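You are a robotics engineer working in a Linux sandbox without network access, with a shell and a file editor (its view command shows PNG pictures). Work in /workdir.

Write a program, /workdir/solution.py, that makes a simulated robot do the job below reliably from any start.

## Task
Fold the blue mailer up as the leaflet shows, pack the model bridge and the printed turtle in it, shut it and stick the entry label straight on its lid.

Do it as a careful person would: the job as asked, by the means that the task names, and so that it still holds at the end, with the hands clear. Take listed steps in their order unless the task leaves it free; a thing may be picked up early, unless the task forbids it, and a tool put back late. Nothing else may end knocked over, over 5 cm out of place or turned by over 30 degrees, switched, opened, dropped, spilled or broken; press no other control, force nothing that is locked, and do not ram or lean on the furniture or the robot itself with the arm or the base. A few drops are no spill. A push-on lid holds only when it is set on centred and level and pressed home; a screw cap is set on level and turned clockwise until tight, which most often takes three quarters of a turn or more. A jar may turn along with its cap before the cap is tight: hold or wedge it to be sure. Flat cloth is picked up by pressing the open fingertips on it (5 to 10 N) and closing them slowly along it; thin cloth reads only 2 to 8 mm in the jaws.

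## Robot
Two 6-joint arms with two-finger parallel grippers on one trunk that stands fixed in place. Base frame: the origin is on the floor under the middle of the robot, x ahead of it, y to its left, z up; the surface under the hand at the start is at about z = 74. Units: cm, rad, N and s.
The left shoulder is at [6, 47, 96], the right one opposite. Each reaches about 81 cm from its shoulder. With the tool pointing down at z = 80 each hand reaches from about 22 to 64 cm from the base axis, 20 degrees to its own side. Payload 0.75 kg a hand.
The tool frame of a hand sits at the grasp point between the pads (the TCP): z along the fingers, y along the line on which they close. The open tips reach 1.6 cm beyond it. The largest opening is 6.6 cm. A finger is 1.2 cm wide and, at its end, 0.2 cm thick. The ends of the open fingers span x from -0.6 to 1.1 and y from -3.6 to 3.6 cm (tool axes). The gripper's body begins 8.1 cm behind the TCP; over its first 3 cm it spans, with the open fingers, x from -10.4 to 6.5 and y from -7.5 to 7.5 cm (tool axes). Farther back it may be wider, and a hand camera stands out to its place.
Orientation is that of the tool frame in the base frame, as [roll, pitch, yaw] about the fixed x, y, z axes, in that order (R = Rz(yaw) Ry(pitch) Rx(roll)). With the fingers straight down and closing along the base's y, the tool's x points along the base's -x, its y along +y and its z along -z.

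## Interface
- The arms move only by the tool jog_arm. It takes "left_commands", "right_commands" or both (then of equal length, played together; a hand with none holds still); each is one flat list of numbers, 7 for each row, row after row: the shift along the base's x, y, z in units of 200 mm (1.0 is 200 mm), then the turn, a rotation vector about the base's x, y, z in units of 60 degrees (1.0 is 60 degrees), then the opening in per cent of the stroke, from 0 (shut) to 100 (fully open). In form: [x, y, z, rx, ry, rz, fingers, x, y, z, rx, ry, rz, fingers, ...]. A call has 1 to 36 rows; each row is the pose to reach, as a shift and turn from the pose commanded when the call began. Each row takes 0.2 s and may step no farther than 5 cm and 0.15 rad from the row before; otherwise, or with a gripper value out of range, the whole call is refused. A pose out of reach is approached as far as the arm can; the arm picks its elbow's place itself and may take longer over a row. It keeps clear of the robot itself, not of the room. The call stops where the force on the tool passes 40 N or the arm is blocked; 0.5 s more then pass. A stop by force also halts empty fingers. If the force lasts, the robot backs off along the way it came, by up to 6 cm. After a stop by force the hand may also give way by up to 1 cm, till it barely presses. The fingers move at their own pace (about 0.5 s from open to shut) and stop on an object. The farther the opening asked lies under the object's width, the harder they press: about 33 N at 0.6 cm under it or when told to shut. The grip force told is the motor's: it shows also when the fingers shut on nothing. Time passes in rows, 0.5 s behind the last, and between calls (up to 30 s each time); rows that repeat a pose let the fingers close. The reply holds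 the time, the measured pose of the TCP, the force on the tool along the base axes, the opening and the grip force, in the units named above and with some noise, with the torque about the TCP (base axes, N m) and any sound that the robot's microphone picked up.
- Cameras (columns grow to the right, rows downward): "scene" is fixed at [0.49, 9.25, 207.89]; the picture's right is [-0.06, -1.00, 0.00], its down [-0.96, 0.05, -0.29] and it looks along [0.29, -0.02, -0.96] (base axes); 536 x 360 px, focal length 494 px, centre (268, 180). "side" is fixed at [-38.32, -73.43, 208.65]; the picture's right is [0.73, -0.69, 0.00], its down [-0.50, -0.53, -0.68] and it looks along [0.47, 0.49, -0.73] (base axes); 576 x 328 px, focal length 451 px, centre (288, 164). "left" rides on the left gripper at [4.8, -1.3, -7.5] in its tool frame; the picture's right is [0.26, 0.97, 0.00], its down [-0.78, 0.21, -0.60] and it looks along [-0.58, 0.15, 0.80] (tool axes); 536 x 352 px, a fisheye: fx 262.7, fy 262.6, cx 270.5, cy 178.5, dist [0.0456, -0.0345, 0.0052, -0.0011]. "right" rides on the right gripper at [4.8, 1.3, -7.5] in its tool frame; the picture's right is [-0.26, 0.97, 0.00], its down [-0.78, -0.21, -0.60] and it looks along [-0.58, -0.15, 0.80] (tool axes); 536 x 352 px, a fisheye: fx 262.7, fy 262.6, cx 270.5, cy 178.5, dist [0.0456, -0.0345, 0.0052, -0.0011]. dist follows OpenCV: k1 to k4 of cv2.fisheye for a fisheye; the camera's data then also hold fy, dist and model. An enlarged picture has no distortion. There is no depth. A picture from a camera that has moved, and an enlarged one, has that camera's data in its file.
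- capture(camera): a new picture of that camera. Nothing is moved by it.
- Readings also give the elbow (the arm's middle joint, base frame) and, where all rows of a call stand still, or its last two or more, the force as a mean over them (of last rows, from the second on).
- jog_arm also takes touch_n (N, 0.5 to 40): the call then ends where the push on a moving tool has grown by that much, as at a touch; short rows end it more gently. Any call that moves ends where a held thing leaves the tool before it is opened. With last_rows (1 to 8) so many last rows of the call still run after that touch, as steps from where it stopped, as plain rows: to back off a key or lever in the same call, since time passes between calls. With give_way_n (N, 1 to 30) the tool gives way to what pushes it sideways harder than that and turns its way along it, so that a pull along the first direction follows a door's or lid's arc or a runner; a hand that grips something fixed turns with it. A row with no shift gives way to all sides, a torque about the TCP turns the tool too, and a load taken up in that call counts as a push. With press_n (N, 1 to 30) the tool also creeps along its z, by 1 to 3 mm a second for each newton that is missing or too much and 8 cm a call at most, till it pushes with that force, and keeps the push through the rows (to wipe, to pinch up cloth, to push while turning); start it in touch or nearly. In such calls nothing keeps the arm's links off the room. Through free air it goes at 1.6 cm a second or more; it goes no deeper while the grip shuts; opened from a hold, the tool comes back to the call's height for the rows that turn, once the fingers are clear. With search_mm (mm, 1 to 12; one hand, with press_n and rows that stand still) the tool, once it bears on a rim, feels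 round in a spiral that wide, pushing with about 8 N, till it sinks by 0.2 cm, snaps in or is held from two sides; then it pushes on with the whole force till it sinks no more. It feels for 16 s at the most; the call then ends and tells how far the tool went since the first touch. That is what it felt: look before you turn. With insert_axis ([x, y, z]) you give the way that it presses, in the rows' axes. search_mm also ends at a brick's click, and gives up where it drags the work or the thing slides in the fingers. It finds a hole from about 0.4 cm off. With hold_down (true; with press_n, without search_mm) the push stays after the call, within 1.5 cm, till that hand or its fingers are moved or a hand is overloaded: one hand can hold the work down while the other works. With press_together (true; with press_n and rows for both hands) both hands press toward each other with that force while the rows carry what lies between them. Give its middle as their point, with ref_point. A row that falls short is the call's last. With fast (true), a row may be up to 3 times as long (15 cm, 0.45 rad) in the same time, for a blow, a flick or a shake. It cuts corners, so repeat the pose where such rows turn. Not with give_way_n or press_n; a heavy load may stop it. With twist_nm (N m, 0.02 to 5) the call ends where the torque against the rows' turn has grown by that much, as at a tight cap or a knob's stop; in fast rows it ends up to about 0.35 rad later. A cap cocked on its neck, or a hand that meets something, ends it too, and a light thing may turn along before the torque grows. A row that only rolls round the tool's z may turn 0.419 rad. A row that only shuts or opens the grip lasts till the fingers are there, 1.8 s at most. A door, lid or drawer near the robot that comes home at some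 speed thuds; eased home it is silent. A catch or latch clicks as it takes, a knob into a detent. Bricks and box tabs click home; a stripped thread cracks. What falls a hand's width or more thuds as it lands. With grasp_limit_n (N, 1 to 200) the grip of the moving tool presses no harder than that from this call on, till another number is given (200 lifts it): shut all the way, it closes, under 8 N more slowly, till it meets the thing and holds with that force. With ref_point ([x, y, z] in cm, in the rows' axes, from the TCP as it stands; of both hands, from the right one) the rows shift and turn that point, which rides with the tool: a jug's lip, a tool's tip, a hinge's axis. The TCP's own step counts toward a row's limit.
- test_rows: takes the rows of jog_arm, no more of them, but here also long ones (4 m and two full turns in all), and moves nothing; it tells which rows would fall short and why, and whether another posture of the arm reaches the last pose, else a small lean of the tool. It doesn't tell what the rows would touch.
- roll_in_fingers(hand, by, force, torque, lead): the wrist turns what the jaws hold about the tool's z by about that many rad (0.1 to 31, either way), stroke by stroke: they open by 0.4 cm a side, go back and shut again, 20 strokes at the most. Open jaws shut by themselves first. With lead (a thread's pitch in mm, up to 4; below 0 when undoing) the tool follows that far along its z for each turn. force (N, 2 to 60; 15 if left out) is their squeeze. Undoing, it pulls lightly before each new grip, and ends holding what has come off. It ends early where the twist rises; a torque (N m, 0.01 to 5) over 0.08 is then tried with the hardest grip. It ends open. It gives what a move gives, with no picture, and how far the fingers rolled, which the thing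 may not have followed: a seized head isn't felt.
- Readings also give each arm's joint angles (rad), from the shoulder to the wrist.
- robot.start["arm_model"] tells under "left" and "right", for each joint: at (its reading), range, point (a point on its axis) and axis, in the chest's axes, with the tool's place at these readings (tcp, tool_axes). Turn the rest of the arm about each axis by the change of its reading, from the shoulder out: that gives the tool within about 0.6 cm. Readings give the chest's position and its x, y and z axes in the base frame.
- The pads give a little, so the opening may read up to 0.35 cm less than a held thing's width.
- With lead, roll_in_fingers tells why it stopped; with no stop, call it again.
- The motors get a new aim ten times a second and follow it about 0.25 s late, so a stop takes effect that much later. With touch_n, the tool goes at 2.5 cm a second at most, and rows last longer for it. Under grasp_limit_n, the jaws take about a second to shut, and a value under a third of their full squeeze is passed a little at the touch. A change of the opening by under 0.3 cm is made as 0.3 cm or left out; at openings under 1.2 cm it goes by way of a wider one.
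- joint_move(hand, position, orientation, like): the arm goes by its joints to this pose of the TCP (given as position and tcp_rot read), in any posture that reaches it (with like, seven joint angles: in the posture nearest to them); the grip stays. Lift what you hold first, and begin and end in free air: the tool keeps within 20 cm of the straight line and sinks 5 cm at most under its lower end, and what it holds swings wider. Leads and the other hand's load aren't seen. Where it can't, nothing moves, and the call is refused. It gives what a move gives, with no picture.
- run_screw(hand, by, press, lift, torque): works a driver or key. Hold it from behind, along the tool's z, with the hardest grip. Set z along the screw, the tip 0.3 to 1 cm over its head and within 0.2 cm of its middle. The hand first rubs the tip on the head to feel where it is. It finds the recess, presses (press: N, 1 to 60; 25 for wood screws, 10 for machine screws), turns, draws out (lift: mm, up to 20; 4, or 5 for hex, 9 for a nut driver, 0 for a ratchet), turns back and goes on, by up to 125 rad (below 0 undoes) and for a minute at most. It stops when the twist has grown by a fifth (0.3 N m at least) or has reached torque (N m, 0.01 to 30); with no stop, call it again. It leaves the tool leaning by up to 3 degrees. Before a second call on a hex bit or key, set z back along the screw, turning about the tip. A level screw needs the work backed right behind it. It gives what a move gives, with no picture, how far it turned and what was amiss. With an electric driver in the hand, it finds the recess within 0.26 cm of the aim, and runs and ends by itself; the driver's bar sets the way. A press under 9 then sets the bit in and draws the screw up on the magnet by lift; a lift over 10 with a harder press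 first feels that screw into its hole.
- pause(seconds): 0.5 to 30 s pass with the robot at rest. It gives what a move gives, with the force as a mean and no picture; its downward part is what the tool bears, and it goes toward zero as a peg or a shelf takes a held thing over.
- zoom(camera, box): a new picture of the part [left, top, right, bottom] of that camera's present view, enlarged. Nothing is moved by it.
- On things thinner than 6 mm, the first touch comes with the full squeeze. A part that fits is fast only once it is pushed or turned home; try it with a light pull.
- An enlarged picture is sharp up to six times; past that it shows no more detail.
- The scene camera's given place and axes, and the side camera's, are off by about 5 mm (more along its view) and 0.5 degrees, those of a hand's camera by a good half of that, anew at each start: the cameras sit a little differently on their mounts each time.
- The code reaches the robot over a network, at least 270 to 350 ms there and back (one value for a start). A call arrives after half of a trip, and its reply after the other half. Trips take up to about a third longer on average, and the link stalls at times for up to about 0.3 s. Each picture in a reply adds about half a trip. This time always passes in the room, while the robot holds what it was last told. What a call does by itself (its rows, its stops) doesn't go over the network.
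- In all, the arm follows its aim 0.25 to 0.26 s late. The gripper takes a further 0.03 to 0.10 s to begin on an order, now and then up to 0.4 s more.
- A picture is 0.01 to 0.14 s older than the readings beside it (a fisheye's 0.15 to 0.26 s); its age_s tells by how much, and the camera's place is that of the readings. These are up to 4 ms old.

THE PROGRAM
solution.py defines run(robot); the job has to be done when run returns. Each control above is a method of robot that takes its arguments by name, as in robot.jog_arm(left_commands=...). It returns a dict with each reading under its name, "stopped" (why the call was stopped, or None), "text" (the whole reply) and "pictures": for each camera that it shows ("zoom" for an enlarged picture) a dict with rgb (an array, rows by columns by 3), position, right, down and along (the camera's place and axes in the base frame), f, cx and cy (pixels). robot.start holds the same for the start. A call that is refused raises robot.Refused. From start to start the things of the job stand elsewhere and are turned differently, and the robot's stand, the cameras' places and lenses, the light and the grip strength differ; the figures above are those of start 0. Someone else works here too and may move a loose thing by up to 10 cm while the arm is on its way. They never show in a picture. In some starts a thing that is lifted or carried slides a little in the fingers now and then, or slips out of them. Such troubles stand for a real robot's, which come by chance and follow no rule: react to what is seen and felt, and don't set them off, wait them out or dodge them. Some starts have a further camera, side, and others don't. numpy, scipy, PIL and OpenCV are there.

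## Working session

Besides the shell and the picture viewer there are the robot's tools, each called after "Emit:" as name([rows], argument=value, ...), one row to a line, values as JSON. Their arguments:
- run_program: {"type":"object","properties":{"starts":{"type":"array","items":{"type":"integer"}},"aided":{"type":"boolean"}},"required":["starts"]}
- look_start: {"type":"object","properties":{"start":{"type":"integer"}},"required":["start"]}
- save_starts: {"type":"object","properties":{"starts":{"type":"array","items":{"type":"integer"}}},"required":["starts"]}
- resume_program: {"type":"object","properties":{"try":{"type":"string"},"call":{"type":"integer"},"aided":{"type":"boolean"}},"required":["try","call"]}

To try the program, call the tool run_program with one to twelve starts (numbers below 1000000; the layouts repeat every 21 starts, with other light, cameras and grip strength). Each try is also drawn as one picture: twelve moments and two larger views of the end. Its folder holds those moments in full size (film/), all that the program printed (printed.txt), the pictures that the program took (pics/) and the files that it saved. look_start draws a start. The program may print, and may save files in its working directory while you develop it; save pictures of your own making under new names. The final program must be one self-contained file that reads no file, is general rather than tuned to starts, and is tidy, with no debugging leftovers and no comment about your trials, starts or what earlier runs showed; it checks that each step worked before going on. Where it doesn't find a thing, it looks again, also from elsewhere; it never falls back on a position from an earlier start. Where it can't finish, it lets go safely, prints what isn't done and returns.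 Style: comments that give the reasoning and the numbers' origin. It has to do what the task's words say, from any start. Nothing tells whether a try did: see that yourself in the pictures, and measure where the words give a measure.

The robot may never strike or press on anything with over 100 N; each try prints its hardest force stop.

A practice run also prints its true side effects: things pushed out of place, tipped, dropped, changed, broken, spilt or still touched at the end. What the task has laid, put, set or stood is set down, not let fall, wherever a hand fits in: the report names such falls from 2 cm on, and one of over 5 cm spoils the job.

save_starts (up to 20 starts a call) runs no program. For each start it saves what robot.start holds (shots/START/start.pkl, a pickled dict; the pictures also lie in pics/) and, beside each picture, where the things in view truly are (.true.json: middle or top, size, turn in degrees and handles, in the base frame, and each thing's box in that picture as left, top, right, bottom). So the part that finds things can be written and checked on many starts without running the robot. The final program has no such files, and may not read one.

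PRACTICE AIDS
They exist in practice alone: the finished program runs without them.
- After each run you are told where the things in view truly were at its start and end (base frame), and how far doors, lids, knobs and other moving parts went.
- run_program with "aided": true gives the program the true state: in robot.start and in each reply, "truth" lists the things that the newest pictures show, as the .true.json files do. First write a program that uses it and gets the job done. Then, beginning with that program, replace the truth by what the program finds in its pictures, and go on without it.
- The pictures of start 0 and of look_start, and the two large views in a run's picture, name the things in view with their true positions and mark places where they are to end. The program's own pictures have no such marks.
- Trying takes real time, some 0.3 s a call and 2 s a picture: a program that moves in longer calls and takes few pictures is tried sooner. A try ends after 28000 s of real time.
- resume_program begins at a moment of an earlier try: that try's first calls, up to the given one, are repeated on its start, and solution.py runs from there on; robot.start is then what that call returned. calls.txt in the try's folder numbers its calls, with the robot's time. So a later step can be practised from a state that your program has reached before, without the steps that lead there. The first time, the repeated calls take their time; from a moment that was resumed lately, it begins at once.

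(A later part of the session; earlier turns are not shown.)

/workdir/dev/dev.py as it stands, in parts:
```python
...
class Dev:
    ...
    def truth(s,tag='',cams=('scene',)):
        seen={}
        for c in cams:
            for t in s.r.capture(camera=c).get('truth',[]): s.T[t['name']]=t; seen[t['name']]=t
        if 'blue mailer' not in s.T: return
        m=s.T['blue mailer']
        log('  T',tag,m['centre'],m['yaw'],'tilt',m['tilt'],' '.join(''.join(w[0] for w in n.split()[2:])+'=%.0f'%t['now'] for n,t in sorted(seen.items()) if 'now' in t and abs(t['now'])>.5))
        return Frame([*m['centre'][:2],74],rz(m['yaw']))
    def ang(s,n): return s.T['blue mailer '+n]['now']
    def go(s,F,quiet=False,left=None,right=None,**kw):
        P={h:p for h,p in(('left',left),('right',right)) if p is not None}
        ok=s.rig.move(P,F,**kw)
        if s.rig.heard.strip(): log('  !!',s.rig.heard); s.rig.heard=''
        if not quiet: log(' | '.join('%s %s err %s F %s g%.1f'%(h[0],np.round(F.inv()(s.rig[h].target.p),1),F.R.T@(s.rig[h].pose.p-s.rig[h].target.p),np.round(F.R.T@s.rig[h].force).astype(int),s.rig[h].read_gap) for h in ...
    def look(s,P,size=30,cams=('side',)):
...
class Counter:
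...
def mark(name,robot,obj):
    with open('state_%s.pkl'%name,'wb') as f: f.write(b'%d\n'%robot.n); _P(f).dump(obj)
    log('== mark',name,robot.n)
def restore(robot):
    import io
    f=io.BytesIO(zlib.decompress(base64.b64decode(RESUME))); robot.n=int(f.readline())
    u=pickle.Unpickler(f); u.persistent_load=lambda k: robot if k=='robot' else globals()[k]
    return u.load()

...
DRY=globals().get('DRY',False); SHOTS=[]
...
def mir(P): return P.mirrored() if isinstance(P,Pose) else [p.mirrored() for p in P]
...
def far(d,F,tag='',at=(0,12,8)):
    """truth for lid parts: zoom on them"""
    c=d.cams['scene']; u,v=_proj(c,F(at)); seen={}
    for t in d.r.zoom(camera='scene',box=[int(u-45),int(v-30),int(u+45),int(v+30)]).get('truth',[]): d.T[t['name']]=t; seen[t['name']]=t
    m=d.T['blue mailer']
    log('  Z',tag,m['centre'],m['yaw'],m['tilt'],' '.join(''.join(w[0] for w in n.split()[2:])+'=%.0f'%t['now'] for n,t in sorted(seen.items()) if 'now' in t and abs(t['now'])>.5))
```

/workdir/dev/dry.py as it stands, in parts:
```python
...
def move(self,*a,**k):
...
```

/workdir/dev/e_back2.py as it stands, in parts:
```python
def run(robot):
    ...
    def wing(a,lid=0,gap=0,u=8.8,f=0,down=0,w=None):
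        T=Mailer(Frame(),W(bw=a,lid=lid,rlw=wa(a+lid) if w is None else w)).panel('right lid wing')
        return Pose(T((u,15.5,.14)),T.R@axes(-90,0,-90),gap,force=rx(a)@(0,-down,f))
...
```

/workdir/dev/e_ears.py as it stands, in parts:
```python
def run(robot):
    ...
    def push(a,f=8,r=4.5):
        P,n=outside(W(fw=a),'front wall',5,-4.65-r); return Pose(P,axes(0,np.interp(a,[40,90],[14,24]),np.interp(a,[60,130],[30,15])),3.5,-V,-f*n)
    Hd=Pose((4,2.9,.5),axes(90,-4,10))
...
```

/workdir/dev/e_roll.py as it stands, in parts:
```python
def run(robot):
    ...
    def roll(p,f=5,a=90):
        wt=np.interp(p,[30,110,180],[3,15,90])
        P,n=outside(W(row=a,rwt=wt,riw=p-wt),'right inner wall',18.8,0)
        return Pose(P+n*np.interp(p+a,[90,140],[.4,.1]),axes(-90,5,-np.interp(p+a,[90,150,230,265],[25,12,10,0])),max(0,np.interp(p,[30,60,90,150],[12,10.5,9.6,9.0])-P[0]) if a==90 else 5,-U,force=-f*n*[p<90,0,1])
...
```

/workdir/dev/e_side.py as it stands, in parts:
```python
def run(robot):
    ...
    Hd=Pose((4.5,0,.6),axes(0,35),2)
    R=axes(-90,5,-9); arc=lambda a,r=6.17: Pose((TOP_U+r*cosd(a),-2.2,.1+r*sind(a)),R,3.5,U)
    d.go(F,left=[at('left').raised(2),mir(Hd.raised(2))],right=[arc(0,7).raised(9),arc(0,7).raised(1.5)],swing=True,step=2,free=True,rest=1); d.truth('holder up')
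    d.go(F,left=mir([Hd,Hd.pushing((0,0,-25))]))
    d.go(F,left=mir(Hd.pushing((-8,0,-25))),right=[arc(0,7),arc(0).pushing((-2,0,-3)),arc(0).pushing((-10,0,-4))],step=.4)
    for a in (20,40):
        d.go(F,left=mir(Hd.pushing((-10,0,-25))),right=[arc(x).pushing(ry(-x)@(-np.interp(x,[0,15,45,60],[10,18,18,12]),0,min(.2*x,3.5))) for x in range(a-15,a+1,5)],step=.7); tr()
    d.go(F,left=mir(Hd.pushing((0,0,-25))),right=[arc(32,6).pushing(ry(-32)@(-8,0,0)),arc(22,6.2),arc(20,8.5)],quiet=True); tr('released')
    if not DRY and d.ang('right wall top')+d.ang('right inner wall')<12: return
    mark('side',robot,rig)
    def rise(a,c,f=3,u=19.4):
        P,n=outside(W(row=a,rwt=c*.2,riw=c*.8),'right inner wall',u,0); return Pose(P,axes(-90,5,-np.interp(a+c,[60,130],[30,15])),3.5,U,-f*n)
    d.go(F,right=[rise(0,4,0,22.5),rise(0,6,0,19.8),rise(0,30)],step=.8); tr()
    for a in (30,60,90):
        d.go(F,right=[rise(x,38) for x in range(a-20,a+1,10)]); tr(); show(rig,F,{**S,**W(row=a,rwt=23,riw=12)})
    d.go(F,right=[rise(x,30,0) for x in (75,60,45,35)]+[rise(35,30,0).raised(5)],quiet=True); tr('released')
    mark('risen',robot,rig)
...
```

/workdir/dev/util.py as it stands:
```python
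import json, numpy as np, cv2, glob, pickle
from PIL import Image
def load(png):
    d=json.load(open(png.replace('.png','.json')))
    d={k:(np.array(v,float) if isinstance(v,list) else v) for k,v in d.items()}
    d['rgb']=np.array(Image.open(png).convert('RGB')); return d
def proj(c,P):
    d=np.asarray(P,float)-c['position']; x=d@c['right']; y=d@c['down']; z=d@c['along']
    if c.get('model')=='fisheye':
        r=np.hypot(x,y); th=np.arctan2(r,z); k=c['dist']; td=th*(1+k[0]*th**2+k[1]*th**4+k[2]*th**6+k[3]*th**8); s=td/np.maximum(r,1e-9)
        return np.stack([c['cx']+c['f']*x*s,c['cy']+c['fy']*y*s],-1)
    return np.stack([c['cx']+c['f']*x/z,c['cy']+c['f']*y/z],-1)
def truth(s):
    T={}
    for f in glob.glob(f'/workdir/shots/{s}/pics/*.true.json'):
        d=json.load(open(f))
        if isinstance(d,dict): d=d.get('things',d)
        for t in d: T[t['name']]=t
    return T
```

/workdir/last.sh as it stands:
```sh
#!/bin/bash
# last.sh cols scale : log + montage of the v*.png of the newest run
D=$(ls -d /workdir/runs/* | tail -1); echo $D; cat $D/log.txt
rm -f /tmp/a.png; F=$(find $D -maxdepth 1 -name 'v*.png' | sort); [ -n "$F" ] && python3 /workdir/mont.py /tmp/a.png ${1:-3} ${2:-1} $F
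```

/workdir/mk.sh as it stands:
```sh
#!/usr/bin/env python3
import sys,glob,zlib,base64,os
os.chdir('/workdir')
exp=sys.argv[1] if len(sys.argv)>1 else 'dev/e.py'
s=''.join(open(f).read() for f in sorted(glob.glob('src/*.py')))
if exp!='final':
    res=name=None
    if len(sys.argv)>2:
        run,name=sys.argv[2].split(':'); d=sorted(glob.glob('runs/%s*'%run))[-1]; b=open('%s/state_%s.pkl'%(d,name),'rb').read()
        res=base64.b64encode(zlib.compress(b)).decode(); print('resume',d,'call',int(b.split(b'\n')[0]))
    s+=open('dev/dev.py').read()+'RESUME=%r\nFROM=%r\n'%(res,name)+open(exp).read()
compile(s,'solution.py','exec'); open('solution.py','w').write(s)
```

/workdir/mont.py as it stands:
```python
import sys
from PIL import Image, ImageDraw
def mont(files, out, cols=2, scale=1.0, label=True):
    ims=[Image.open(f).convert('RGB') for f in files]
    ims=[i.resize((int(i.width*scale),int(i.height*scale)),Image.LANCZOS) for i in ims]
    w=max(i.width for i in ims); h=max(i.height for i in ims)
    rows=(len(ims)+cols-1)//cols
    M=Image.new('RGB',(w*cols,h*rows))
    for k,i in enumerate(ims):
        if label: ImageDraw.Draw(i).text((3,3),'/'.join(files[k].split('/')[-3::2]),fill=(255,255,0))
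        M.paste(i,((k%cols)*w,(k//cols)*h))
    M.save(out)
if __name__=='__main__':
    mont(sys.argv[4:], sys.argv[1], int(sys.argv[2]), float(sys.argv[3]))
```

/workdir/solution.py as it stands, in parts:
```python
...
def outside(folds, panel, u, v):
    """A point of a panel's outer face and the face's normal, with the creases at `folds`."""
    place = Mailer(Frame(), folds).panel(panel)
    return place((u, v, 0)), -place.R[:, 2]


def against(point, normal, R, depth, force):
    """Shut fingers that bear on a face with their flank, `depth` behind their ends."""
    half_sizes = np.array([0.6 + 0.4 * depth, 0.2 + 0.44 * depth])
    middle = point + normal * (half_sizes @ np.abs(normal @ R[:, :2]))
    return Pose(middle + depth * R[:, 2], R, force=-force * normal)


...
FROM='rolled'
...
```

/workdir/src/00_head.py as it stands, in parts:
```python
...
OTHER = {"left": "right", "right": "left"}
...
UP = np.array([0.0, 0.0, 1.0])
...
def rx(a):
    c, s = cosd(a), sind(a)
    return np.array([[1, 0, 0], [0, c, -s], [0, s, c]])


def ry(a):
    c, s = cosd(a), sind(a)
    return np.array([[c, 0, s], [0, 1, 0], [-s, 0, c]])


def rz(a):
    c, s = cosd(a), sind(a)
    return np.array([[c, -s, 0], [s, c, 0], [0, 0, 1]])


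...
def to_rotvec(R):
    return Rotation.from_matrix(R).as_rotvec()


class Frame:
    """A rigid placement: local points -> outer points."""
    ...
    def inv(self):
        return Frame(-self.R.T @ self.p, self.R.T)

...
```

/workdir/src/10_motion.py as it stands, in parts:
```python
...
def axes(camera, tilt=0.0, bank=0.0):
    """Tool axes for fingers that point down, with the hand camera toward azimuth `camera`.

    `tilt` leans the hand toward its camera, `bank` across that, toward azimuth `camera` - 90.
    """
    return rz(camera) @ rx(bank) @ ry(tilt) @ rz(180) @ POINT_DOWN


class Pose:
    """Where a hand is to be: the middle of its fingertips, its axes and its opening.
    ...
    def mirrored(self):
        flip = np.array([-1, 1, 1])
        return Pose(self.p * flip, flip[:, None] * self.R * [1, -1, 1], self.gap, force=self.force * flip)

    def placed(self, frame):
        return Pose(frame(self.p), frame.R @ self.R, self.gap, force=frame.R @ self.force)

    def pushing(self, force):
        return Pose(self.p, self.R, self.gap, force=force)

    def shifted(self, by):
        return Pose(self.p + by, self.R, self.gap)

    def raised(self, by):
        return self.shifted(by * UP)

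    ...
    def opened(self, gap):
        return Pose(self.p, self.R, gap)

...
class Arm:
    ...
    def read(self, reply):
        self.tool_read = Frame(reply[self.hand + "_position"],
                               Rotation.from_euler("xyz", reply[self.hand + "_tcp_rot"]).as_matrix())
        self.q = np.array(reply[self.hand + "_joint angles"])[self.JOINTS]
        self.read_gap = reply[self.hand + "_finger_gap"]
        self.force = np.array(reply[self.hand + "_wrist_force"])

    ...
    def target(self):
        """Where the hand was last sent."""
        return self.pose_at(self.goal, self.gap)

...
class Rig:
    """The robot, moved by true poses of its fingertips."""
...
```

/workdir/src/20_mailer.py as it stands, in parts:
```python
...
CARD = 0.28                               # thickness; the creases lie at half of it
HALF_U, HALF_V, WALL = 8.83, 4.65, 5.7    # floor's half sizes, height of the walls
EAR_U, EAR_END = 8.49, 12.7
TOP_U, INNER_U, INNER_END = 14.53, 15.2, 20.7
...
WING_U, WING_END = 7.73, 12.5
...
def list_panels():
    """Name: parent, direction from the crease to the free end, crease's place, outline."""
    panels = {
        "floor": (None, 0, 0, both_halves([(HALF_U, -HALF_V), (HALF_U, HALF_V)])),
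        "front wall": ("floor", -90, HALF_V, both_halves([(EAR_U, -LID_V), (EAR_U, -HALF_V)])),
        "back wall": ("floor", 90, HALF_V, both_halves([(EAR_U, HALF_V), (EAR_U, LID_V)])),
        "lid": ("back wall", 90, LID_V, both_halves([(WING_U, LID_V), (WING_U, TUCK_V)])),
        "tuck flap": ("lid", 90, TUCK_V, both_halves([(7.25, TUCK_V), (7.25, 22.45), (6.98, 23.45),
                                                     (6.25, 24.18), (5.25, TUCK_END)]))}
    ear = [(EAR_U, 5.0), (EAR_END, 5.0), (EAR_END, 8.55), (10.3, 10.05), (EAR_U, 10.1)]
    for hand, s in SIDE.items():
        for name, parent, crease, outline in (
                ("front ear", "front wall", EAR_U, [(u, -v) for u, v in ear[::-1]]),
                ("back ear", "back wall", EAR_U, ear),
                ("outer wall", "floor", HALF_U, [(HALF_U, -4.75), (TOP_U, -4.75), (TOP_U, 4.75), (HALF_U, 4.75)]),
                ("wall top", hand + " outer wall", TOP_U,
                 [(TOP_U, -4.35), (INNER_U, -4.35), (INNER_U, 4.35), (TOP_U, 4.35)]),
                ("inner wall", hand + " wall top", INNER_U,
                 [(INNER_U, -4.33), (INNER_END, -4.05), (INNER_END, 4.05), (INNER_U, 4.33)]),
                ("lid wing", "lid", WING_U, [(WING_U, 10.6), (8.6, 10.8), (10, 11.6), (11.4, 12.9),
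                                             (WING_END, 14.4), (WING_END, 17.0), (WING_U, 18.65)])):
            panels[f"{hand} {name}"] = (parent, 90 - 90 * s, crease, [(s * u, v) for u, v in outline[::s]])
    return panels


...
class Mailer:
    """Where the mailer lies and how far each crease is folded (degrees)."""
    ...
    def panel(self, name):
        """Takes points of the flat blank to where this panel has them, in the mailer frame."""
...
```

```bash
cd /workdir && cat > src/40_fold.py <<'E'
# ---------------------------------------------------------------- folding
# A fold is a list of moves in the mailer frame for a working and a holding hand. All
# poses are written for the right hand at the right end, and mirrored for the left hand.
# A crease keeps only 0.55 of its fold, so what has to stand by itself goes to 165 degrees.

U, V = np.array([1.0, 0, 0]), np.array([0, 1.0, 0])


class Move:
    """Poses for the working hand, the holding hand or both, with options for Rig.move."""

    def __init__(self, work=(), hold=(), **options):
        self.work, self.hold = ([p] if isinstance(p, Pose) else list(p) for p in (work, hold))
        self.options = options

    def paths(self, worker):
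        return {hand: [p if hand == "right" else p.mirrored() for p in poses]
                for hand, poses in ((worker, self.work), (OTHER[worker], self.hold)) if poses}


def outside(folds, panel, u, v):
    """A point of a panel's outer face and the face's normal, with the creases at `folds`."""
    place = Mailer(Frame(), folds).panel(panel)
    return place((u, v, 0)), -place.R[:, 2]


def against(point, normal, R, depth, force):
    """Shut fingers that bear on a face with their flank, `depth` behind their ends."""
    half_sizes = np.array([0.6 + 0.4 * depth, 0.2 + 0.44 * depth])
    middle = point + normal * (half_sizes @ np.abs(normal @ R[:, :2]))
    return Pose(middle + depth * R[:, 2], R, force=-force * normal)


def lift_edge(crease, end, v, hold):
    """Crease a flap that lies flat, so that its edge stays about 2 cm off the table.

    No finger gets under the card. So one pushes the edge toward the crease, three times
    as hard as the crease resists, and takes it up by friction.
    """
    def edge(angle, out=0.0, push=0.0):
        turn = ry(-angle)
        return Pose(turn @ U * (end - crease + out) + (crease, v, 0.1), axes(-90, 5, -9), 3.5, U,
                    turn @ (-push, 0, bool(push) * min(0.25 * angle, 22 / (end - crease))))

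    return [Move(edge(0, 0.9).raised(1.5), hold.raised(1.5)),
            Move(edge(0, 0.9), [hold, hold.pushing(-25 * UP)], step=0.5),
            Move([edge(0).pushing((-2, 0, -3)), edge(0).pushing((-10, 0, -4))]
                 + [edge(a, 0, min(10 + a / 2, 18)) for a in range(5, 41, 5)],
                 [hold.pushing(-25 * UP)] * 3 + [hold.pushing((-10, 0, -25))], step=0.55),
            Move([edge(32, -0.2, 8), edge(22), edge(20, 2.3)], hold.pushing(-25 * UP))]


def lift_wing():
    return lift_edge(WING_U, WING_END, 15.7, Pose((1.5, 15.7, 0.6), axes(0, 25), 2))


def raise_back_wall():
    """Grip the lid by its wing and swing the back wall over, with the lid leaning back.

    The lid has to be bent back to pass the holding hand, and that also keeps it out of the
    way later. First the whole blank is tipped up about the front wall, which creases that.
    """
    def grip(back=0, lid=0, tip=0, wing=None, u=8.9, gap=0.0, push=0.0):
        wing = np.interp(tip + back + lid, [0, 40, 90], [45, 30, 5]) if wing is None else wing
        place = (Frame((0, -HALF_V, 0), rx(tip)) @ Frame((0, HALF_V, 0))
                 @ Mailer(Frame(), {"back wall": back, "lid": lid, "right lid wing": wing}).panel("right lid wing"))
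        return Pose(place((u, 15.2 + 0.27 * (u - 8.9), CARD / 2)), place.R @ axes(-90, -15, -90), gap,
                    force=rx(back) @ (0, -3 * bool(push), push))

    def under(wing, u):
        return Pose(grip(wing=wing, u=u).p - 0.15 * UP, grip(wing=48).R, 3.0, U)

    front = Pose((0, -6.4, 0.5), axes(-90, 5), 3)
    floor = Pose((0, -2.6, 0.5), axes(0, 0, 12))
    return [Move(under(4, 14.2).raised(1.5), front.raised(1.5)),
            Move([under(4, 14.2), under(6, 11.0), under(28, 10.6), under(46, 10.6), under(46, 8.9)],
                 [front, front.pushing(-25 * UP)], step=0.7),
            Move(grip(), step=0.4, rest=3),
            Move([grip(tip=a) for a in range(5, 51, 5)], front.pushing(-32 * UP), step=1.5),
            Move([grip(tip=a) for a in range(45, 19, -5)], step=2),
            Move([grip(20, tip=10), grip(25)], [front.raised(4), floor.raised(4)], swing=True),
            Move(hold=[floor, floor.pushing(-28 * UP)], step=0.7),
            Move([grip(a, push=3) for a in range(40, 81, 10)]
                 + [grip(80, -a, push=12) for a in range(15, 91, 15)]),
            Move([grip(a, lid, push=f) for a, lid, f in ((85, -70, 9), (95, -55, 9), (110, -55, 9), (125, -65, 10),
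                                                         (140, -80, 14), (152, -95, 19), (166, -110, 23))]),
            Move([grip(a, -52) for a in range(130, 89, -20)] + [grip(90, -52, wing=15)]),
            Move([grip(90, -52, wing=15, gap=6), grip(90, -52, wing=15, u=15, gap=6)])]


def raise_front_wall():
    """Get a finger under the creased front wall and push it over."""
    def push(angle, force=0.0, reach=4.5):
        point, normal = outside({"front wall": angle}, "front wall", 5, -HALF_V - reach)
        R = axes(0, np.interp(angle, [40, 90], [14, 24]), np.interp(angle, [60, 130], [26, 15]))
        return Pose(point, R, 3.5, -V, -force * normal)

    hold = Pose((4, 2.6, 0.5), axes(90, -12, 12))
    return [Move(push(12, reach=7.3), hold.raised(7)),
            Move(push(3, reach=6.5), [hold, hold.pushing(-28 * UP)], step=0.8),
            Move([push(8, reach=4.7)] + [push(a, min(a / 4, 8)) for a in range(20, 91, 10)], step=0.8),
            Move([push(a, np.interp(a, [130, 160], [8, 20])) for a in range(96, 167, 10)], step=0.8),
            Move([push(a) for a in range(150, 70, -15)] + [push(72).raised(3)])]


def fold_ear(end):
    """Push the "front" or "back" ear round until it nearly lies on its wall.

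    The wall is soft by now. Leaning in, it would jam the ear on the side flap, so the
    holding fingers back it; leaning out, it would stay so. Hence the ear is pushed low
    down, and at the front, where there is room, the second finger waits outside the wall.
    """
    def push(angle, force=0.0):
        ear = f"right {end} ear"
        point, normal = outside({f"{end} wall": 88, ear: angle}, ear, EAR_U + 3.1, -7.6 if end == "front" else 6.6)
        if end == "back":
            R = axes(0, np.interp(angle, [0, 120], [44, 18]), np.interp(angle, [60, 140], [0, 26]))
            return against(point, normal, R, 0.7, force)
        R = axes(0, np.interp(angle, [0, 120], [34, 24]))
        point = point + U * np.clip(2 * normal[0], 0, 1) - V * 0.65 * np.clip(-3 * normal[1], 0, 1) + R[:, 2]
        return Pose(point, R, max(0, 5.1 + point[1]) * (angle > 40), V, -force * normal * [1, angle < 90, 1])

    hold = Pose((6.5, 0, 0.7), axes(0, 35), 4.0)
    start = push(-50).shifted(U)
    return [Move(start.shifted(3 * U), hold.raised(7)),
            Move(start, [hold, hold.pushing(-25 * UP)]),
            Move([push(a, 4) for a in (-20, 0, 20, 40, 60, 75, 90, 110, 125, 140, 150, 160)], step=0.7),
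            Move([push(a) for a in (140, 115, 90, 70)] + [push(70).shifted((2, 0, 6))])]


SIDE_HOLD = Pose((4.5, 0, 0.6), axes(0, 35), 2)


def lift_side():
    return lift_edge(TOP_U, INNER_END, -2.2, SIDE_HOLD)


def side_point(outer, roll, u):
    """On the inner wall; its own crease gives way first, the wall top's only round the ears."""
    top = np.interp(roll, [0, 110, 180], [0, 15, 90])
    folds = {"right outer wall": outer, "right wall top": top, "right inner wall": roll - top}
    return outside(folds, "right inner wall", u, 0)


def raise_side():
    """Get a finger under the creased side flap and stand the outer wall up."""
    def push(outer, roll, force=0.0, u=19.4):
        point, normal = side_point(outer, roll, u)
        return Pose(point, axes(-90, 5, -np.interp(outer + roll, [60, 130], [26, 15])), 3.5, U, -force * normal)

    return [Move(push(0, 4, u=22.5).raised(1.5), SIDE_HOLD.raised(1.5)),
            Move(push(0, 4, u=22.5), [SIDE_HOLD, SIDE_HOLD.pushing(-25 * UP)]),
            Move([push(0, 6, u=19.8), push(0, 30, 3)] + [push(a, 38, 3) for a in range(10, 91, 10)]),
            Move([push(a, 30) for a in (75, 60, 45, 35)] + [push(35, 30).raised(6)], step=1.5)]


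def roll_side():
    """Roll the inner wall over the ears with one finger, while the other backs the outer wall."""
    def push(outer, roll, force=0.0):
        point, normal = side_point(outer, roll, 18.8)
        back = np.interp(roll, [30, 60, 90, 150], [12, 10.5, 9.6, 9.0]) if outer == 90 else point[0] + 5
        R = axes(-90, 5, -np.interp(outer + roll, [90, 150, 230, 265], [25, 12, 10, 0]))
        return Pose(point + normal * np.interp(outer + roll, [90, 140], [0.4, 0.1]), R, back - point[0], -U,
                    -force * normal * [roll < 90, 0, 1])

    home = Pose((8.5, 0, 2.4), axes(-90, 5))
    return [Move(push(30, 25).raised(7), SIDE_HOLD.raised(1.5)),
            Move(push(30, 25), [SIDE_HOLD, SIDE_HOLD.pushing(-25 * UP)]),
            Move([push(a, 30, 3) for a in (45, 60, 75, 90)]),
            Move([push(90, a, 5) for a in range(45, 181, 15)], step=0.5),
            Move(home, rest=4, grasp_limit_n=18),
            Move(home.pushing(-24 * UP), rest=1),
            Move([home.opened(4), home.opened(4).raised(7)], grasp_limit_n=200)]


E
cat >> dev/dev.py <<'E'
def perform(d,F,moves,worker,at=(0,0,3),every=True,high=12):
    rig=d.rig; first=moves[0].paths(worker); P={}
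    for h,(p,) in first.items():
        c=rig[h].target.placed(F.inv())
        near=np.linalg.norm((c.p-p.p)[:2])<4.5 and np.linalg.norm(to_rotvec(c.R@p.R.T))<.8
        P[h]=[c.raised(max(0,p.p[2]-c.p[2])),p] if near else [c.raised(max(0,high-c.p[2])),p.raised(max(0,high-p.p[2])),p]
    d.go(F,**P,step=2.5,swing=True,free=True,rest=1,quiet=True)
    for i,m in enumerate(moves[1:],1):
        d.go(F,**m.paths(worker),**m.options,quiet=not(every is True or i in every))
        if every is True or i in every or i==len(moves)-1: far(d,F,i,at=at)
    m=d.T['blue mailer']; return Frame([*m['centre'][:2],74],rz(m['yaw']))
E
cat > dev/e.py <<'E'
def run(robot):
    robot=Counter(robot); rig=restore(robot); d=Dev(rig); F=d.truth()
    for a in rig.arms.values(): a.push=np.zeros(3)
    D=Pose((17,0,.5),axes(0,15),6.6); G=Frame((34.5,2,74),rz(-90))
    d.go(F,left=mir(D.raised(4)),right=D.raised(4),swing=True,step=2,quiet=True)
    d.go(F,left=mir([D,D.pushing(-8*UP)]),right=[D,D.pushing(-8*UP)],quiet=True)
    d.go(G,left=mir(D.pushing((0,-4,-8))),right=D.pushing((0,-4,-8))); F=d.truth()
    F=perform(d,F,lift_wing(),'left',(-9,14,2),(2,))
    if not DRY and d.ang('left lid wing')<12: return
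    mark('wing',robot,rig)
    F=perform(d,F,raise_back_wall(),'left',(-3,4,3))
    mark('back',robot,rig)
E
./mk.sh dev/e.py 016:placed && python3 dev/dry.py 12 35 2 -90
```

```text
resume runs/016_start12 call 36
line 695 d.go(F,**P,step=2.5,swing=True,free=True,rest=1,qu | rail/dummy 1.0@28/30
  File "/workdir/solution.py", line 709, in run
    F=perform(d,F,lift_wing(),'left',(-9,14,2),(2,))
  File "/workdir/solution.py", line 697, in perform
    d.go(F,**m.paths(worker),**m.options,quiet=not(every is True or i in every))
    ~~~~^^^^^^^^^^^^^^^^^^^^^^^^^^^^^^^^^^^^^^^^^^^^^^^^^^^^^^^^^^^^^^^^^^^^^^^^
 OutOfReach("the right arm's joints do not allow [51.  1. 75.]: [ 0.71  1.19  0.63  0.38  1.08 -0.97]")
```

```bash
cd /workdir && sed -i 's/Pose((1.5, 15.7, 0.6), axes(0, 25), 2)/Pose((4, 15.7, 0.6), axes(0, 30), 2)/' src/40_fold.py && ./mk.sh dev/e.py 016:placed && python3 dev/dry.py 12 35 2 -90
```

```text
resume runs/016_start12 call 36
dry ok 74 s
```

Emit:
resume_program(try="016_start12", call=36, aided=true)

```text
start 12: the program ran to its end; ended at 147 s after 34 calls; force stops 0; side effects: cp box is still touched; picture: runs/045_start12/film.png
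truly, at the start (base frame, cm): blue mailer middle [38.9, 7.0, 74.1], turned -106.0 degrees; model bridge middle [53.2, 34.7, 74.9], turned 105.0 degrees; blue mailer inside top [39.3, 6.9, 74.3], turned -106.0 degrees; printed turtle middle [43.7, 44.1, 74.8], turned 39.0 degrees; entry label middle [61.0, -20.6, 81.5], turned -99.0 degrees; blue mailer left inner wall middle [43.9, 24.3, 74.1], turned to -0.0 degrees (shut 90.0, open 0.0); blue mailer left wall top middle [43.1, 21.3, 74.1], turned to -0.0 degrees (shut 90.0, open 0.0); blue mailer left front ear middle [34.8, 19.1, 74.1], turned to -0.0 degrees (shut 90.0, open 0.0); blue mailer right front ear middle [28.9, -1.0, 74.1], turned to -0.0 degrees (shut 90.0, open 0.0); blue mailer left outer wall middle [42.2, 18.2, 74.1], turned to -0.0 degrees (shut 90.0, open 0.0); blue mailer right outer wall middle [35.6, -4.2, 74.1], turned to -0.0 degrees (shut 90.0, open 0.0); blue mailer right wall top middle [34.7, -7.3, 74.1], turned to -0.0 degrees (shut 90.0, open 0.0); blue mailer right inner wall middle [33.9, -10.3, 74.1], turned to -0.0 degrees (shut 90.0, open 0.0); blue mailer front wall middle [31.7, 9.1, 74.1], turned to 0.0 degrees (shut 90.0, open 0.0); blue mailer right back ear middle [43.0, -5.1, 74.1], turned to 0.0 degrees (shut 90.0, open 0.0); blue mailer left back ear middle [48.9, 15.0, 74.1], turned to 0.0 degrees (shut 90.0, open 0.0)
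truly, at the end (base frame, cm): blue mailer middle [36.5, 1.9, 74.1], turned -85.0 degrees; model bridge middle [53.2, 34.7, 74.9], turned 105.0 degrees; blue mailer inside top [36.9, 1.9, 74.3], turned -85.0 degrees; printed turtle middle [43.7, 44.1, 74.8], turned 39.0 degrees; entry label middle [61.0, -20.6, 81.5], turned -99.0 degrees; blue mailer front wall middle [29.1, 1.3, 74.9], turned to 16.3 degrees (shut 90.0, open 0.0); blue mailer left lid wing middle [44.6, 12.1, 83.0], turned to 23.7 degrees (shut 90.0, open 0.0); blue mailer back wall middle [41.6, 2.3, 77.0], turned to 79.3 degrees (shut 90.0, open 0.0); blue mailer left back ear middle [42.0, 12.5, 76.6], turned to -35.8 degrees (shut 90.0, open 0.0); blue mailer left front ear middle [28.4, 11.7, 74.9], turned to 0.2 degrees (shut 90.0, open 0.0); blue mailer right front ear middle [30.1, -9.2, 74.9], turned to 0.7 degrees (shut 90.0, open 0.0); blue mailer left outer wall middle [35.5, 13.5, 74.2], turned to 0.0 degrees (shut 90.0, open 0.0); blue mailer right outer wall middle [37.4, -9.8, 74.2], turned to 0.1 degrees (shut 90.0, open 0.0); blue mailer right back ear middle [43.5, -7.7, 76.6], turned to -34.1 degrees (shut 90.0, open 0.0); blue mailer lid middle [45.9, 2.6, 82.3], turned to -44.5 degrees (shut 90.0, open 0.0); blue mailer left wall top middle [35.3, 16.7, 74.2], turned to -0.0 degrees (shut 90.0, open 0.0)
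truly, parts that move: blue mailer left inner wall turns from 90 (shut) to 0 (open) degrees: -0 at the start, -0 to -0 on the way, 0 at the end; blue mailer left wall top turns from 90 (shut) to 0 (open) degrees: -0 at the start, -0 to -0 on the way, -0 at the end; blue mailer left front ear turns from 90 (shut) to 0 (open) degrees: -0 at the start, -0 to 0.2 on the way, 0.2 at the end; blue mailer right front ear turns from 90 (shut) to 0 (open) degrees: -0 at the start, -0 to 0.7 on the way, 0.7 at the end; blue mailer left outer wall turns from 90 (shut) to 0 (open) degrees: -0 at the start, -0 to 1.5 on the way, 0 at the end; blue mailer right outer wall turns from 90 (shut) to 0 (open) degrees: -0 at the start, -0 to 1.6 on the way, 0.1 at the end; blue mailer right wall top turns from 90 (shut) to 0 (open) degrees: -0 at the start, -0 to -0 on the way, -0 at the end; blue mailer right inner wall turns from 90 (shut) to 0 (open) degrees: -0 at the start, -0 to 0.1 on the way, 0.1 at the end
```

```bash
cd /workdir && ./last.sh 3 1
```

```text
/workdir/runs/045_start12
  T  [41.4, 0.4, 74.2] -89.0 tilt 0 
l [-17.    0.    0.5] err [ 0.01 -0.25  0.02] F [2 6 3] g6.6 | r [17.   0.   0.5] err [ 0.15 -0.17  0.01] F [-2  7  2] g6.6
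  T  [36.8, 1.5, 74.2] -89.0 tilt 0 
l [-9.7 15.7  3.4] err [ 2.76 -0.95  1.83] F [-5 -2  1] g3.4 | r [ 4.  15.7  0.6] err [-0.17  0.   -0.04] F [ 9 -1 22] g2.0
  Z 2 [36.7, 1.4, 74.2] -88.0 0 llw=33
  Z 3 [36.7, 1.5, 74.2] -88.0 0 llw=24
== mark wing 48
l [-7.4 15.2  1.8] err [-0.22  0.13  0.04] F [ -6 -10   4] g3.1 | r [-0.  -6.4  0.5] err [ 0.02 -0.09 -0.08] F [-4  1 25] g2.9
  Z 1 [36.7, 1.5, 74.2] -88.0 0 llw=42
l [-8.6 15.2  1. ] err [ 0.31 -0.13  0.19] F [3 4 2] g0.2
  Z 2 [36.7, 1.5, 74.2] -88.0 1 bw=1 fw=1 llw=44
l [-8.8  7.6 15.6] err [ 0.32 -0.3   0.03] F [ 8  9 -3] g0.2 | r [-0.  -6.4  0.5] err [-0.02 -0.15 -0.08] F [-3  2 34] g2.9
  Z 3 [35.1, 1.5, 77.7] -87.0 49 bw=5 fw=48 llw=24 l=-2 rfe=1
l [-8.7 13.7  7.6] err [ 0.25 -0.26  0.01] F [-1 -6  2] g0.2
  Z 4 [36.4, 1.6, 75.8] -87.0 21 bw=1 fw=20 llw=37 low=2 rfe=1 row=2
l [-8.7 13.9  5.2] err [-0.    0.09  0.23] F [-2 -7  2] g0.2 | r [-0.  -2.6  4.5] err [-0.18  0.15  0.05] F [ 9 -5  1] g0.0
  Z 5 [36.5, 1.7, 74.9] -87.0 10 bw=4 fw=16 llw=35 low=2 l=10 rfe=1 row=1
r [-0.  -2.6  0.5] err [ 0.01  0.06 -0.  ] F [-2  2 25] g0.0
  Z 6 [36.6, 1.7, 74.5] -87.0 5 bw=14 fw=16 llw=35 low=1 l=6 rfe=1 row=1
l [-8.6 10.6  5.7] err [-0.09 -0.24 -0.11] F [-9  0  7] g0.2
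  Z 7 [36.6, 1.7, 74.1] -87.0 0 bw=77 fw=16 llw=45 low=1 l=-84 rfe=1 row=1
l [-8.8  1.5  5.8] err [0.18 0.58 1.09] F [ 3  7 26] g0.2
  Z 8 [36.6, 1.7, 74.1] -87.0 0 bw=154 fw=16 lbe=-52 llw=19 l=-100 rbe=-51 rfe=1
l [-8.9  8.3  9.1] err [-0.24  0.04 -0.3 ] F [-4 -6  2] g0.2
  Z 9 [36.5, 1.9, 74.1] -85.0 0 bw=82 fw=16 lbe=-36 llw=14 l=-44 rbe=-34 rfe=1
l [-14.8   8.6  11.3] err [ 0.11 -0.06 -0.02] F [ 3  6 -6] g6.0
  Z 10 [36.5, 1.9, 74.1] -85.0 0 bw=79 fw=16 lbe=-36 llw=24 l=-44 rbe=-34 rfe=1
== mark back 70
```

```bash
cd /workdir
cat > dev/e.py <<'E'
def run(robot):
    robot=Counter(robot); rig=restore(robot); d=Dev(rig); F=d.truth()
    at=lambda h: rig[h].target.placed(F.inv())
    tr=lambda t='': far(d,F,t,at=(11,0,3))
    G=lambda z,b=0,gap=0: Pose((8.5,0,z),axes(-90,5,b),gap)
    d.go(F,right=[G(2.6,0,1.6),G(3.2,0,1.6)],quiet=True)
    d.go(F,right=G(3.2),rest=4,grasp_limit_n=12,quiet=True); tr('squeezed')
    for e in (1,-1):
        P=lambda v: Pose((8.4,e*v,4.2),axes(0,44 if e>0 else 25))
        d.go(F,left=[at('left').raised(9 if e>0 else 1),mir(P(8).shifted((9,0,5))),mir(P(8).shifted((6,0,0))),mir(P(8))],swing=True,step=2,quiet=True)
        d.go(F,left=mir([P(6).pushing((0,-e*5,0)),P(5).pushing((0,-e*12,0))]),step=.4); tr('pushed')
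        d.go(F,right=G(3.).pushing((0,0,-24)),rest=1); tr('down')
        d.go(F,left=mir([P(8),P(8).shifted((8,0,0))]),quiet=True); tr('left off')
    d.go(F,right=G(3.).pushing((0,0,-35)),rest=3,grasp_limit_n=22); tr('hard')
    d.look(F((8,0,2)),24,('right','left'))
    mark('sq',robot,rig)
    d.go(F,right=G(2.8,0,4),rest=3); tr('open')
    d.go(F,right=G(11,0,4)); tr('away'); d.look(F((8,0,2)),24,('right',))
    mark('wall',robot,rig)
E
./mk.sh dev/e.py 043:rolled && python3 dev/dry.py 12 41.8 .4 -92 | tail -3
```

```text
resume runs/043_start12 call 163
dry ok 35 s
```

Emit:
resume_program(try="043_start12", call=163, aided=true)

```text
start 12: the program ran to its end; ended at 337 s after 29 calls; force stops 1, the hardest at 40 N; side effects: cp box right side is still touched; cp box right inner is still touched; cp box front is still touched; picture: runs/046_start12/film.png
truly, at the start (base frame, cm): blue mailer middle [38.9, 7.0, 74.1], turned -106.0 degrees; model bridge middle [53.2, 34.7, 74.9], turned 105.0 degrees; blue mailer inside top [39.3, 6.9, 74.3], turned -106.0 degrees; printed turtle middle [43.7, 44.1, 74.8], turned 39.0 degrees; entry label middle [61.0, -20.6, 81.5], turned -99.0 degrees; blue mailer left inner wall middle [43.9, 24.3, 74.1], turned to -0.0 degrees (shut 90.0, open 0.0); blue mailer left wall top middle [43.1, 21.3, 74.1], turned to -0.0 degrees (shut 90.0, open 0.0); blue mailer left front ear middle [34.8, 19.1, 74.1], turned to -0.0 degrees (shut 90.0, open 0.0); blue mailer right front ear middle [28.9, -1.0, 74.1], turned to -0.0 degrees (shut 90.0, open 0.0); blue mailer left outer wall middle [42.2, 18.2, 74.1], turned to -0.0 degrees (shut 90.0, open 0.0); blue mailer right outer wall middle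 [35.6, -4.2, 74.1], turned to -0.0 degrees (shut 90.0, open 0.0); blue mailer right wall top middle [34.7, -7.3, 74.1], turned to -0.0 degrees (shut 90.0, open 0.0); blue mailer right inner wall middle [33.9, -10.3, 74.1], turned to -0.0 degrees (shut 90.0, open 0.0); blue mailer front wall middle [31.7, 9.1, 74.1], turned to 0.0 degrees (shut 90.0, open 0.0); blue mailer right back ear middle [43.0, -5.1, 74.1], turned to 0.0 degrees (shut 90.0, open 0.0); blue mailer left back ear middle [48.9, 15.0, 74.1], turned to 0.0 degrees (shut 90.0, open 0.0)
truly, at the end (base frame, cm): blue mailer middle [41.7, -1.1, 84.1], turned -92.0 degrees; model bridge middle [53.2, 34.7, 74.9], turned 105.0 degrees; blue mailer inside top [42.1, -1.1, 84.1], turned -92.0 degrees; printed turtle middle [43.7, 44.1, 74.8], turned 39.0 degrees; entry label middle [61.0, -20.6, 81.5], turned -99.0 degrees; blue mailer right inner wall middle [42.8, -8.2, 87.8], turned to 101.3 degrees (shut 90.0, open 0.0); blue mailer right outer wall middle [42.3, -10.2, 86.6], turned to 86.9 degrees (shut 90.0, open 0.0); blue mailer right front ear middle [39.5, -9.6, 87.8], turned to 88.6 degrees (shut 90.0, open 0.0); blue mailer right wall top middle [43.4, -10.2, 89.5], turned to 42.4 degrees (shut 90.0, open 0.0); blue mailer right back ear middle [46.1, -9.9, 85.7], turned to 88.0 degrees (shut 90.0, open 0.0); blue mailer front wall middle [37.9, -1.0, 88.5], turned to 80.7 degrees (shut 90.0, open 0.0); blue mailer left inner wall middle [42.4, 16.9, 84.4], turned to 0.0 degrees (shut 90.0, open 0.0); blue mailer back wall middle [48.0, -1.4, 84.6], turned to 67.5 degrees (shut 90.0, open 0.0); blue mailer left wall top middle [42.3, 13.8, 84.3], turned to -0.0 degrees (shut 90.0, open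 0.0); blue mailer left outer wall middle [42.2, 10.6, 84.3], turned to 0.0 degrees (shut 90.0, open 0.0); blue mailer left front ear middle [38.2, 9.5, 88.5], turned to -1.5 degrees (shut 90.0, open 0.0)
truly, parts that move: blue mailer left inner wall turns from 90 (shut) to 0 (open) degrees: -0 at the start, -0 to -0 on the way, 0 at the end; blue mailer left wall top turns from 90 (shut) to 0 (open) degrees: -0 at the start, -0 to -0 on the way, -0 at the end; blue mailer left front ear turns from 90 (shut) to 0 (open) degrees: -0 at the start, -18.8 to 7.1 on the way, -1.5 at the end; blue mailer right front ear turns from 90 (shut) to 0 (open) degrees: -0 at the start, -0 to 90 on the way, 88.6 at the end; blue mailer left outer wall turns from 90 (shut) to 0 (open) degrees: -0 at the start, -0 to 0.2 on the way, 0 at the end; blue mailer right outer wall turns from 90 (shut) to 0 (open) degrees: -0 at the start, -0 to 90.5 on the way, 86.9 at the end; blue mailer right wall top turns from 90 (shut) to 0 (open) degrees: -0 at the start, -0 to 61.4 on the way, 42.4 at the end; blue mailer right inner wall turns from 90 (shut) to 0 (open) degrees: -0 at the start, -0 to 124.9 on the way, 101.3 at the end
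```

```bash
cd /workdir && ./last.sh 3 1
```

```text
/workdir/runs/046_start12
  T  [41.9, 0.4, 74.1] -92.0 tilt 0 bw=68 fw=81 lbe=-18 lfe=-19 rbe=90 rfe=90 riw=122 row=90 rwt=52
  Z squeezed [41.9, 0.3, 74.1] -92.0 0 bw=68 fw=81 lbe=-18 lfe=-19 rbe=90 rfe=90 riw=123 row=90 rwt=52
l [-8.4  5.   4.2] err [-1.13  0.9   0.42] F [-5 11  3] g0.0
  Z pushed [41.8, -0.2, 74.2] -87.0 0 bw=69 fw=81 lbe=23 llw=1 rbe=90 rfe=90 riw=119 row=90 rwt=60
r [8.5 0.  3. ] err [ 1.07  0.07 -1.3 ] F [ 1  1 12] g0.9
  Z down [41.4, -0.7, 74.1] -87.0 0 bw=69 fw=81 lbe=28 llw=1 rbe=90 rfe=90 riw=118 row=90 rwt=61
  Z left off [42.1, -0.7, 74.1] -93.0 0 bw=68 fw=81 lbe=6 llw=-1 rbe=90 rfe=90 riw=118 row=90 rwt=61
l [-8.4 -5.   4.2] err [-1.05  1.77  0.58] F [-4 -7  2] g0.0
  Z pushed [43.1, -0.8, 74.1] -100.0 0 bw=68 fw=81 lfe=7 rbe=90 rfe=90 riw=118 rlw=9 row=90 rwt=61
r [8.5 0.  3. ] err [ 1.01 -0.15 -1.67] F [-2  1  8] g1.0
  Z down [43.1, -0.8, 74.1] -100.0 0 bw=68 fw=81 lfe=7 rbe=90 rfe=90 riw=118 rlw=9 row=90 rwt=61
  Z left off [43.1, -0.8, 74.1] -100.0 0 bw=68 fw=81 lfe=-1 rbe=90 rfe=90 riw=118 rlw=9 row=90 rwt=61
r [8.5 0.  3. ] err [ 0.99 -0.18 -1.72] F [ 3 -1 18] g0.8
  Z hard [42.1, -0.6, 74.1] -93.0 0 bw=68 fw=81 lfe=-2 rbe=90 rfe=90 riw=118 rlw=9 row=90 rwt=61
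== mark sq 187
  !! stopped in row 3 (right hand): the force on the tool passed its limit at 40 N (the readings are from after the stop); the commanded pose is now the measured one
r [ 9.8 -0.7  0.4] err [0. 0. 0.] F [-2  2  4] g1.9
  Z open [41.9, -1.0, 74.1] -93.0 0 bw=68 fw=81 rbe=90 rfe=90 riw=117 rlw=9 row=90 rwt=56
r [ 8.5 -0.  11. ] err [ 0.07 -0.22 -0.34] F [ 0  1 -4] g4.0
  Z away [41.7, -1.1, 84.1] -92.0 20 bw=68 fw=81 lfe=-2 rbe=88 rfe=89 riw=101 row=87 rwt=42
== mark wall 192
```

```bash
cd /workdir
python3 - <<'E'
s=open('src/40_fold.py').read()
s=s.replace("(152, -95, 19), (166, -110, 23))]),","(152, -92, 22), (168, -105, 29))], rest=2),")
s=s.replace("np.interp(a, [130, 160], [8, 20])) for a in range(96, 167, 10)], step=0.8)","np.interp(a, [130, 160], [8, 27])) for a in range(96, 167, 10)], step=0.8, rest=2)")
s=s.replace("start = push(-50).shifted(U)","start = push(-70).shifted(U)").replace("for a in (-20, 0, 20,","for a in (-45, -20, 0, 20,")
open('src/40_fold.py','w').write(s)
E
cat > dev/e.py <<'E'
def run(robot):
    robot=Counter(robot); rig=restore(robot); d=Dev(rig); F=d.truth()
    L=[('back',raise_back_wall,'left',(-3,4,3),(8,)),('front',raise_front_wall,'left',(0,-2,3),(2,3)),('fe',lambda:fold_ear('front'),'right',(8,0,3),(2,)),('be',lambda:fold_ear('back'),'right',(8,0,3),(2,)),
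       ('lift',lift_side,'right',(11,0,3),(2,)),('rise',raise_side,'right',(11,0,3),(2,)),('roll',roll_side,'right',(11,0,3),(3,4,5))]
    names=[l[0] for l in L]
    for name,fn,h,at,ev in L[names.index(FROM)+1 if FROM in names else 0:]:
        F=perform(d,F,fn(),h,at,ev); mark(name,robot,rig)
        if not DRY and (name=='be' and min(d.ang('right back ear'),d.ang('right front ear'))<70 or name=='front' and d.ang('front wall')<60): return
    d.look(F((8,0,2)),24,('right',))
E
./mk.sh dev/e.py 045:wing && python3 dev/dry.py 12 36.7 1.5 -88
```

```text
resume runs/045_start12 call 48
line 697 d.go(F,**m.paths(worker),**m.options,quiet=not(eve | carr-1/dummy 1.1@22/23, fing-1/dummy 1.1@22/23
line 697 d.go(F,**m.paths(worker),**m.options,quiet=not(eve | carr-1/dummy 1.1@0/24, fing-1/dummy 1.1@0/24
line 695 d.go(F,**P,step=2.5,swing=True,free=True,rest=1,qu | dummy/wrist -3.4@14/31, wrist/dummy -3.3@12/31, dummy/dummy -2.3@14/31
line 697 d.go(F,**m.paths(worker),**m.options,quiet=not(eve | rail/platform -1.1@2/15, carr-1/platform 0.5@0/15, fing-1/platform 1.0@0/15
line 697 d.go(F,**m.paths(worker),**m.options,quiet=not(eve | rail/platform -1.0@0/12, dummy/dummy 0.6@2/12, carr-1/platform 1.1@0/12
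line 697 d.go(F,**m.paths(worker),**m.options,quiet=not(eve | dummy/rail 1.2@14/15
line 697 d.go(F,**m.paths(worker),**m.options,quiet=not(eve | dummy/rail 1.2@0/21
line 697 d.go(F,**m.paths(worker),**m.options,quiet=not(eve | dummy/dummy 0.8@23/24
line 697 d.go(F,**m.paths(worker),**m.options,quiet=not(eve | dummy/dummy 0.8@0/17
dry ok 163 s
```

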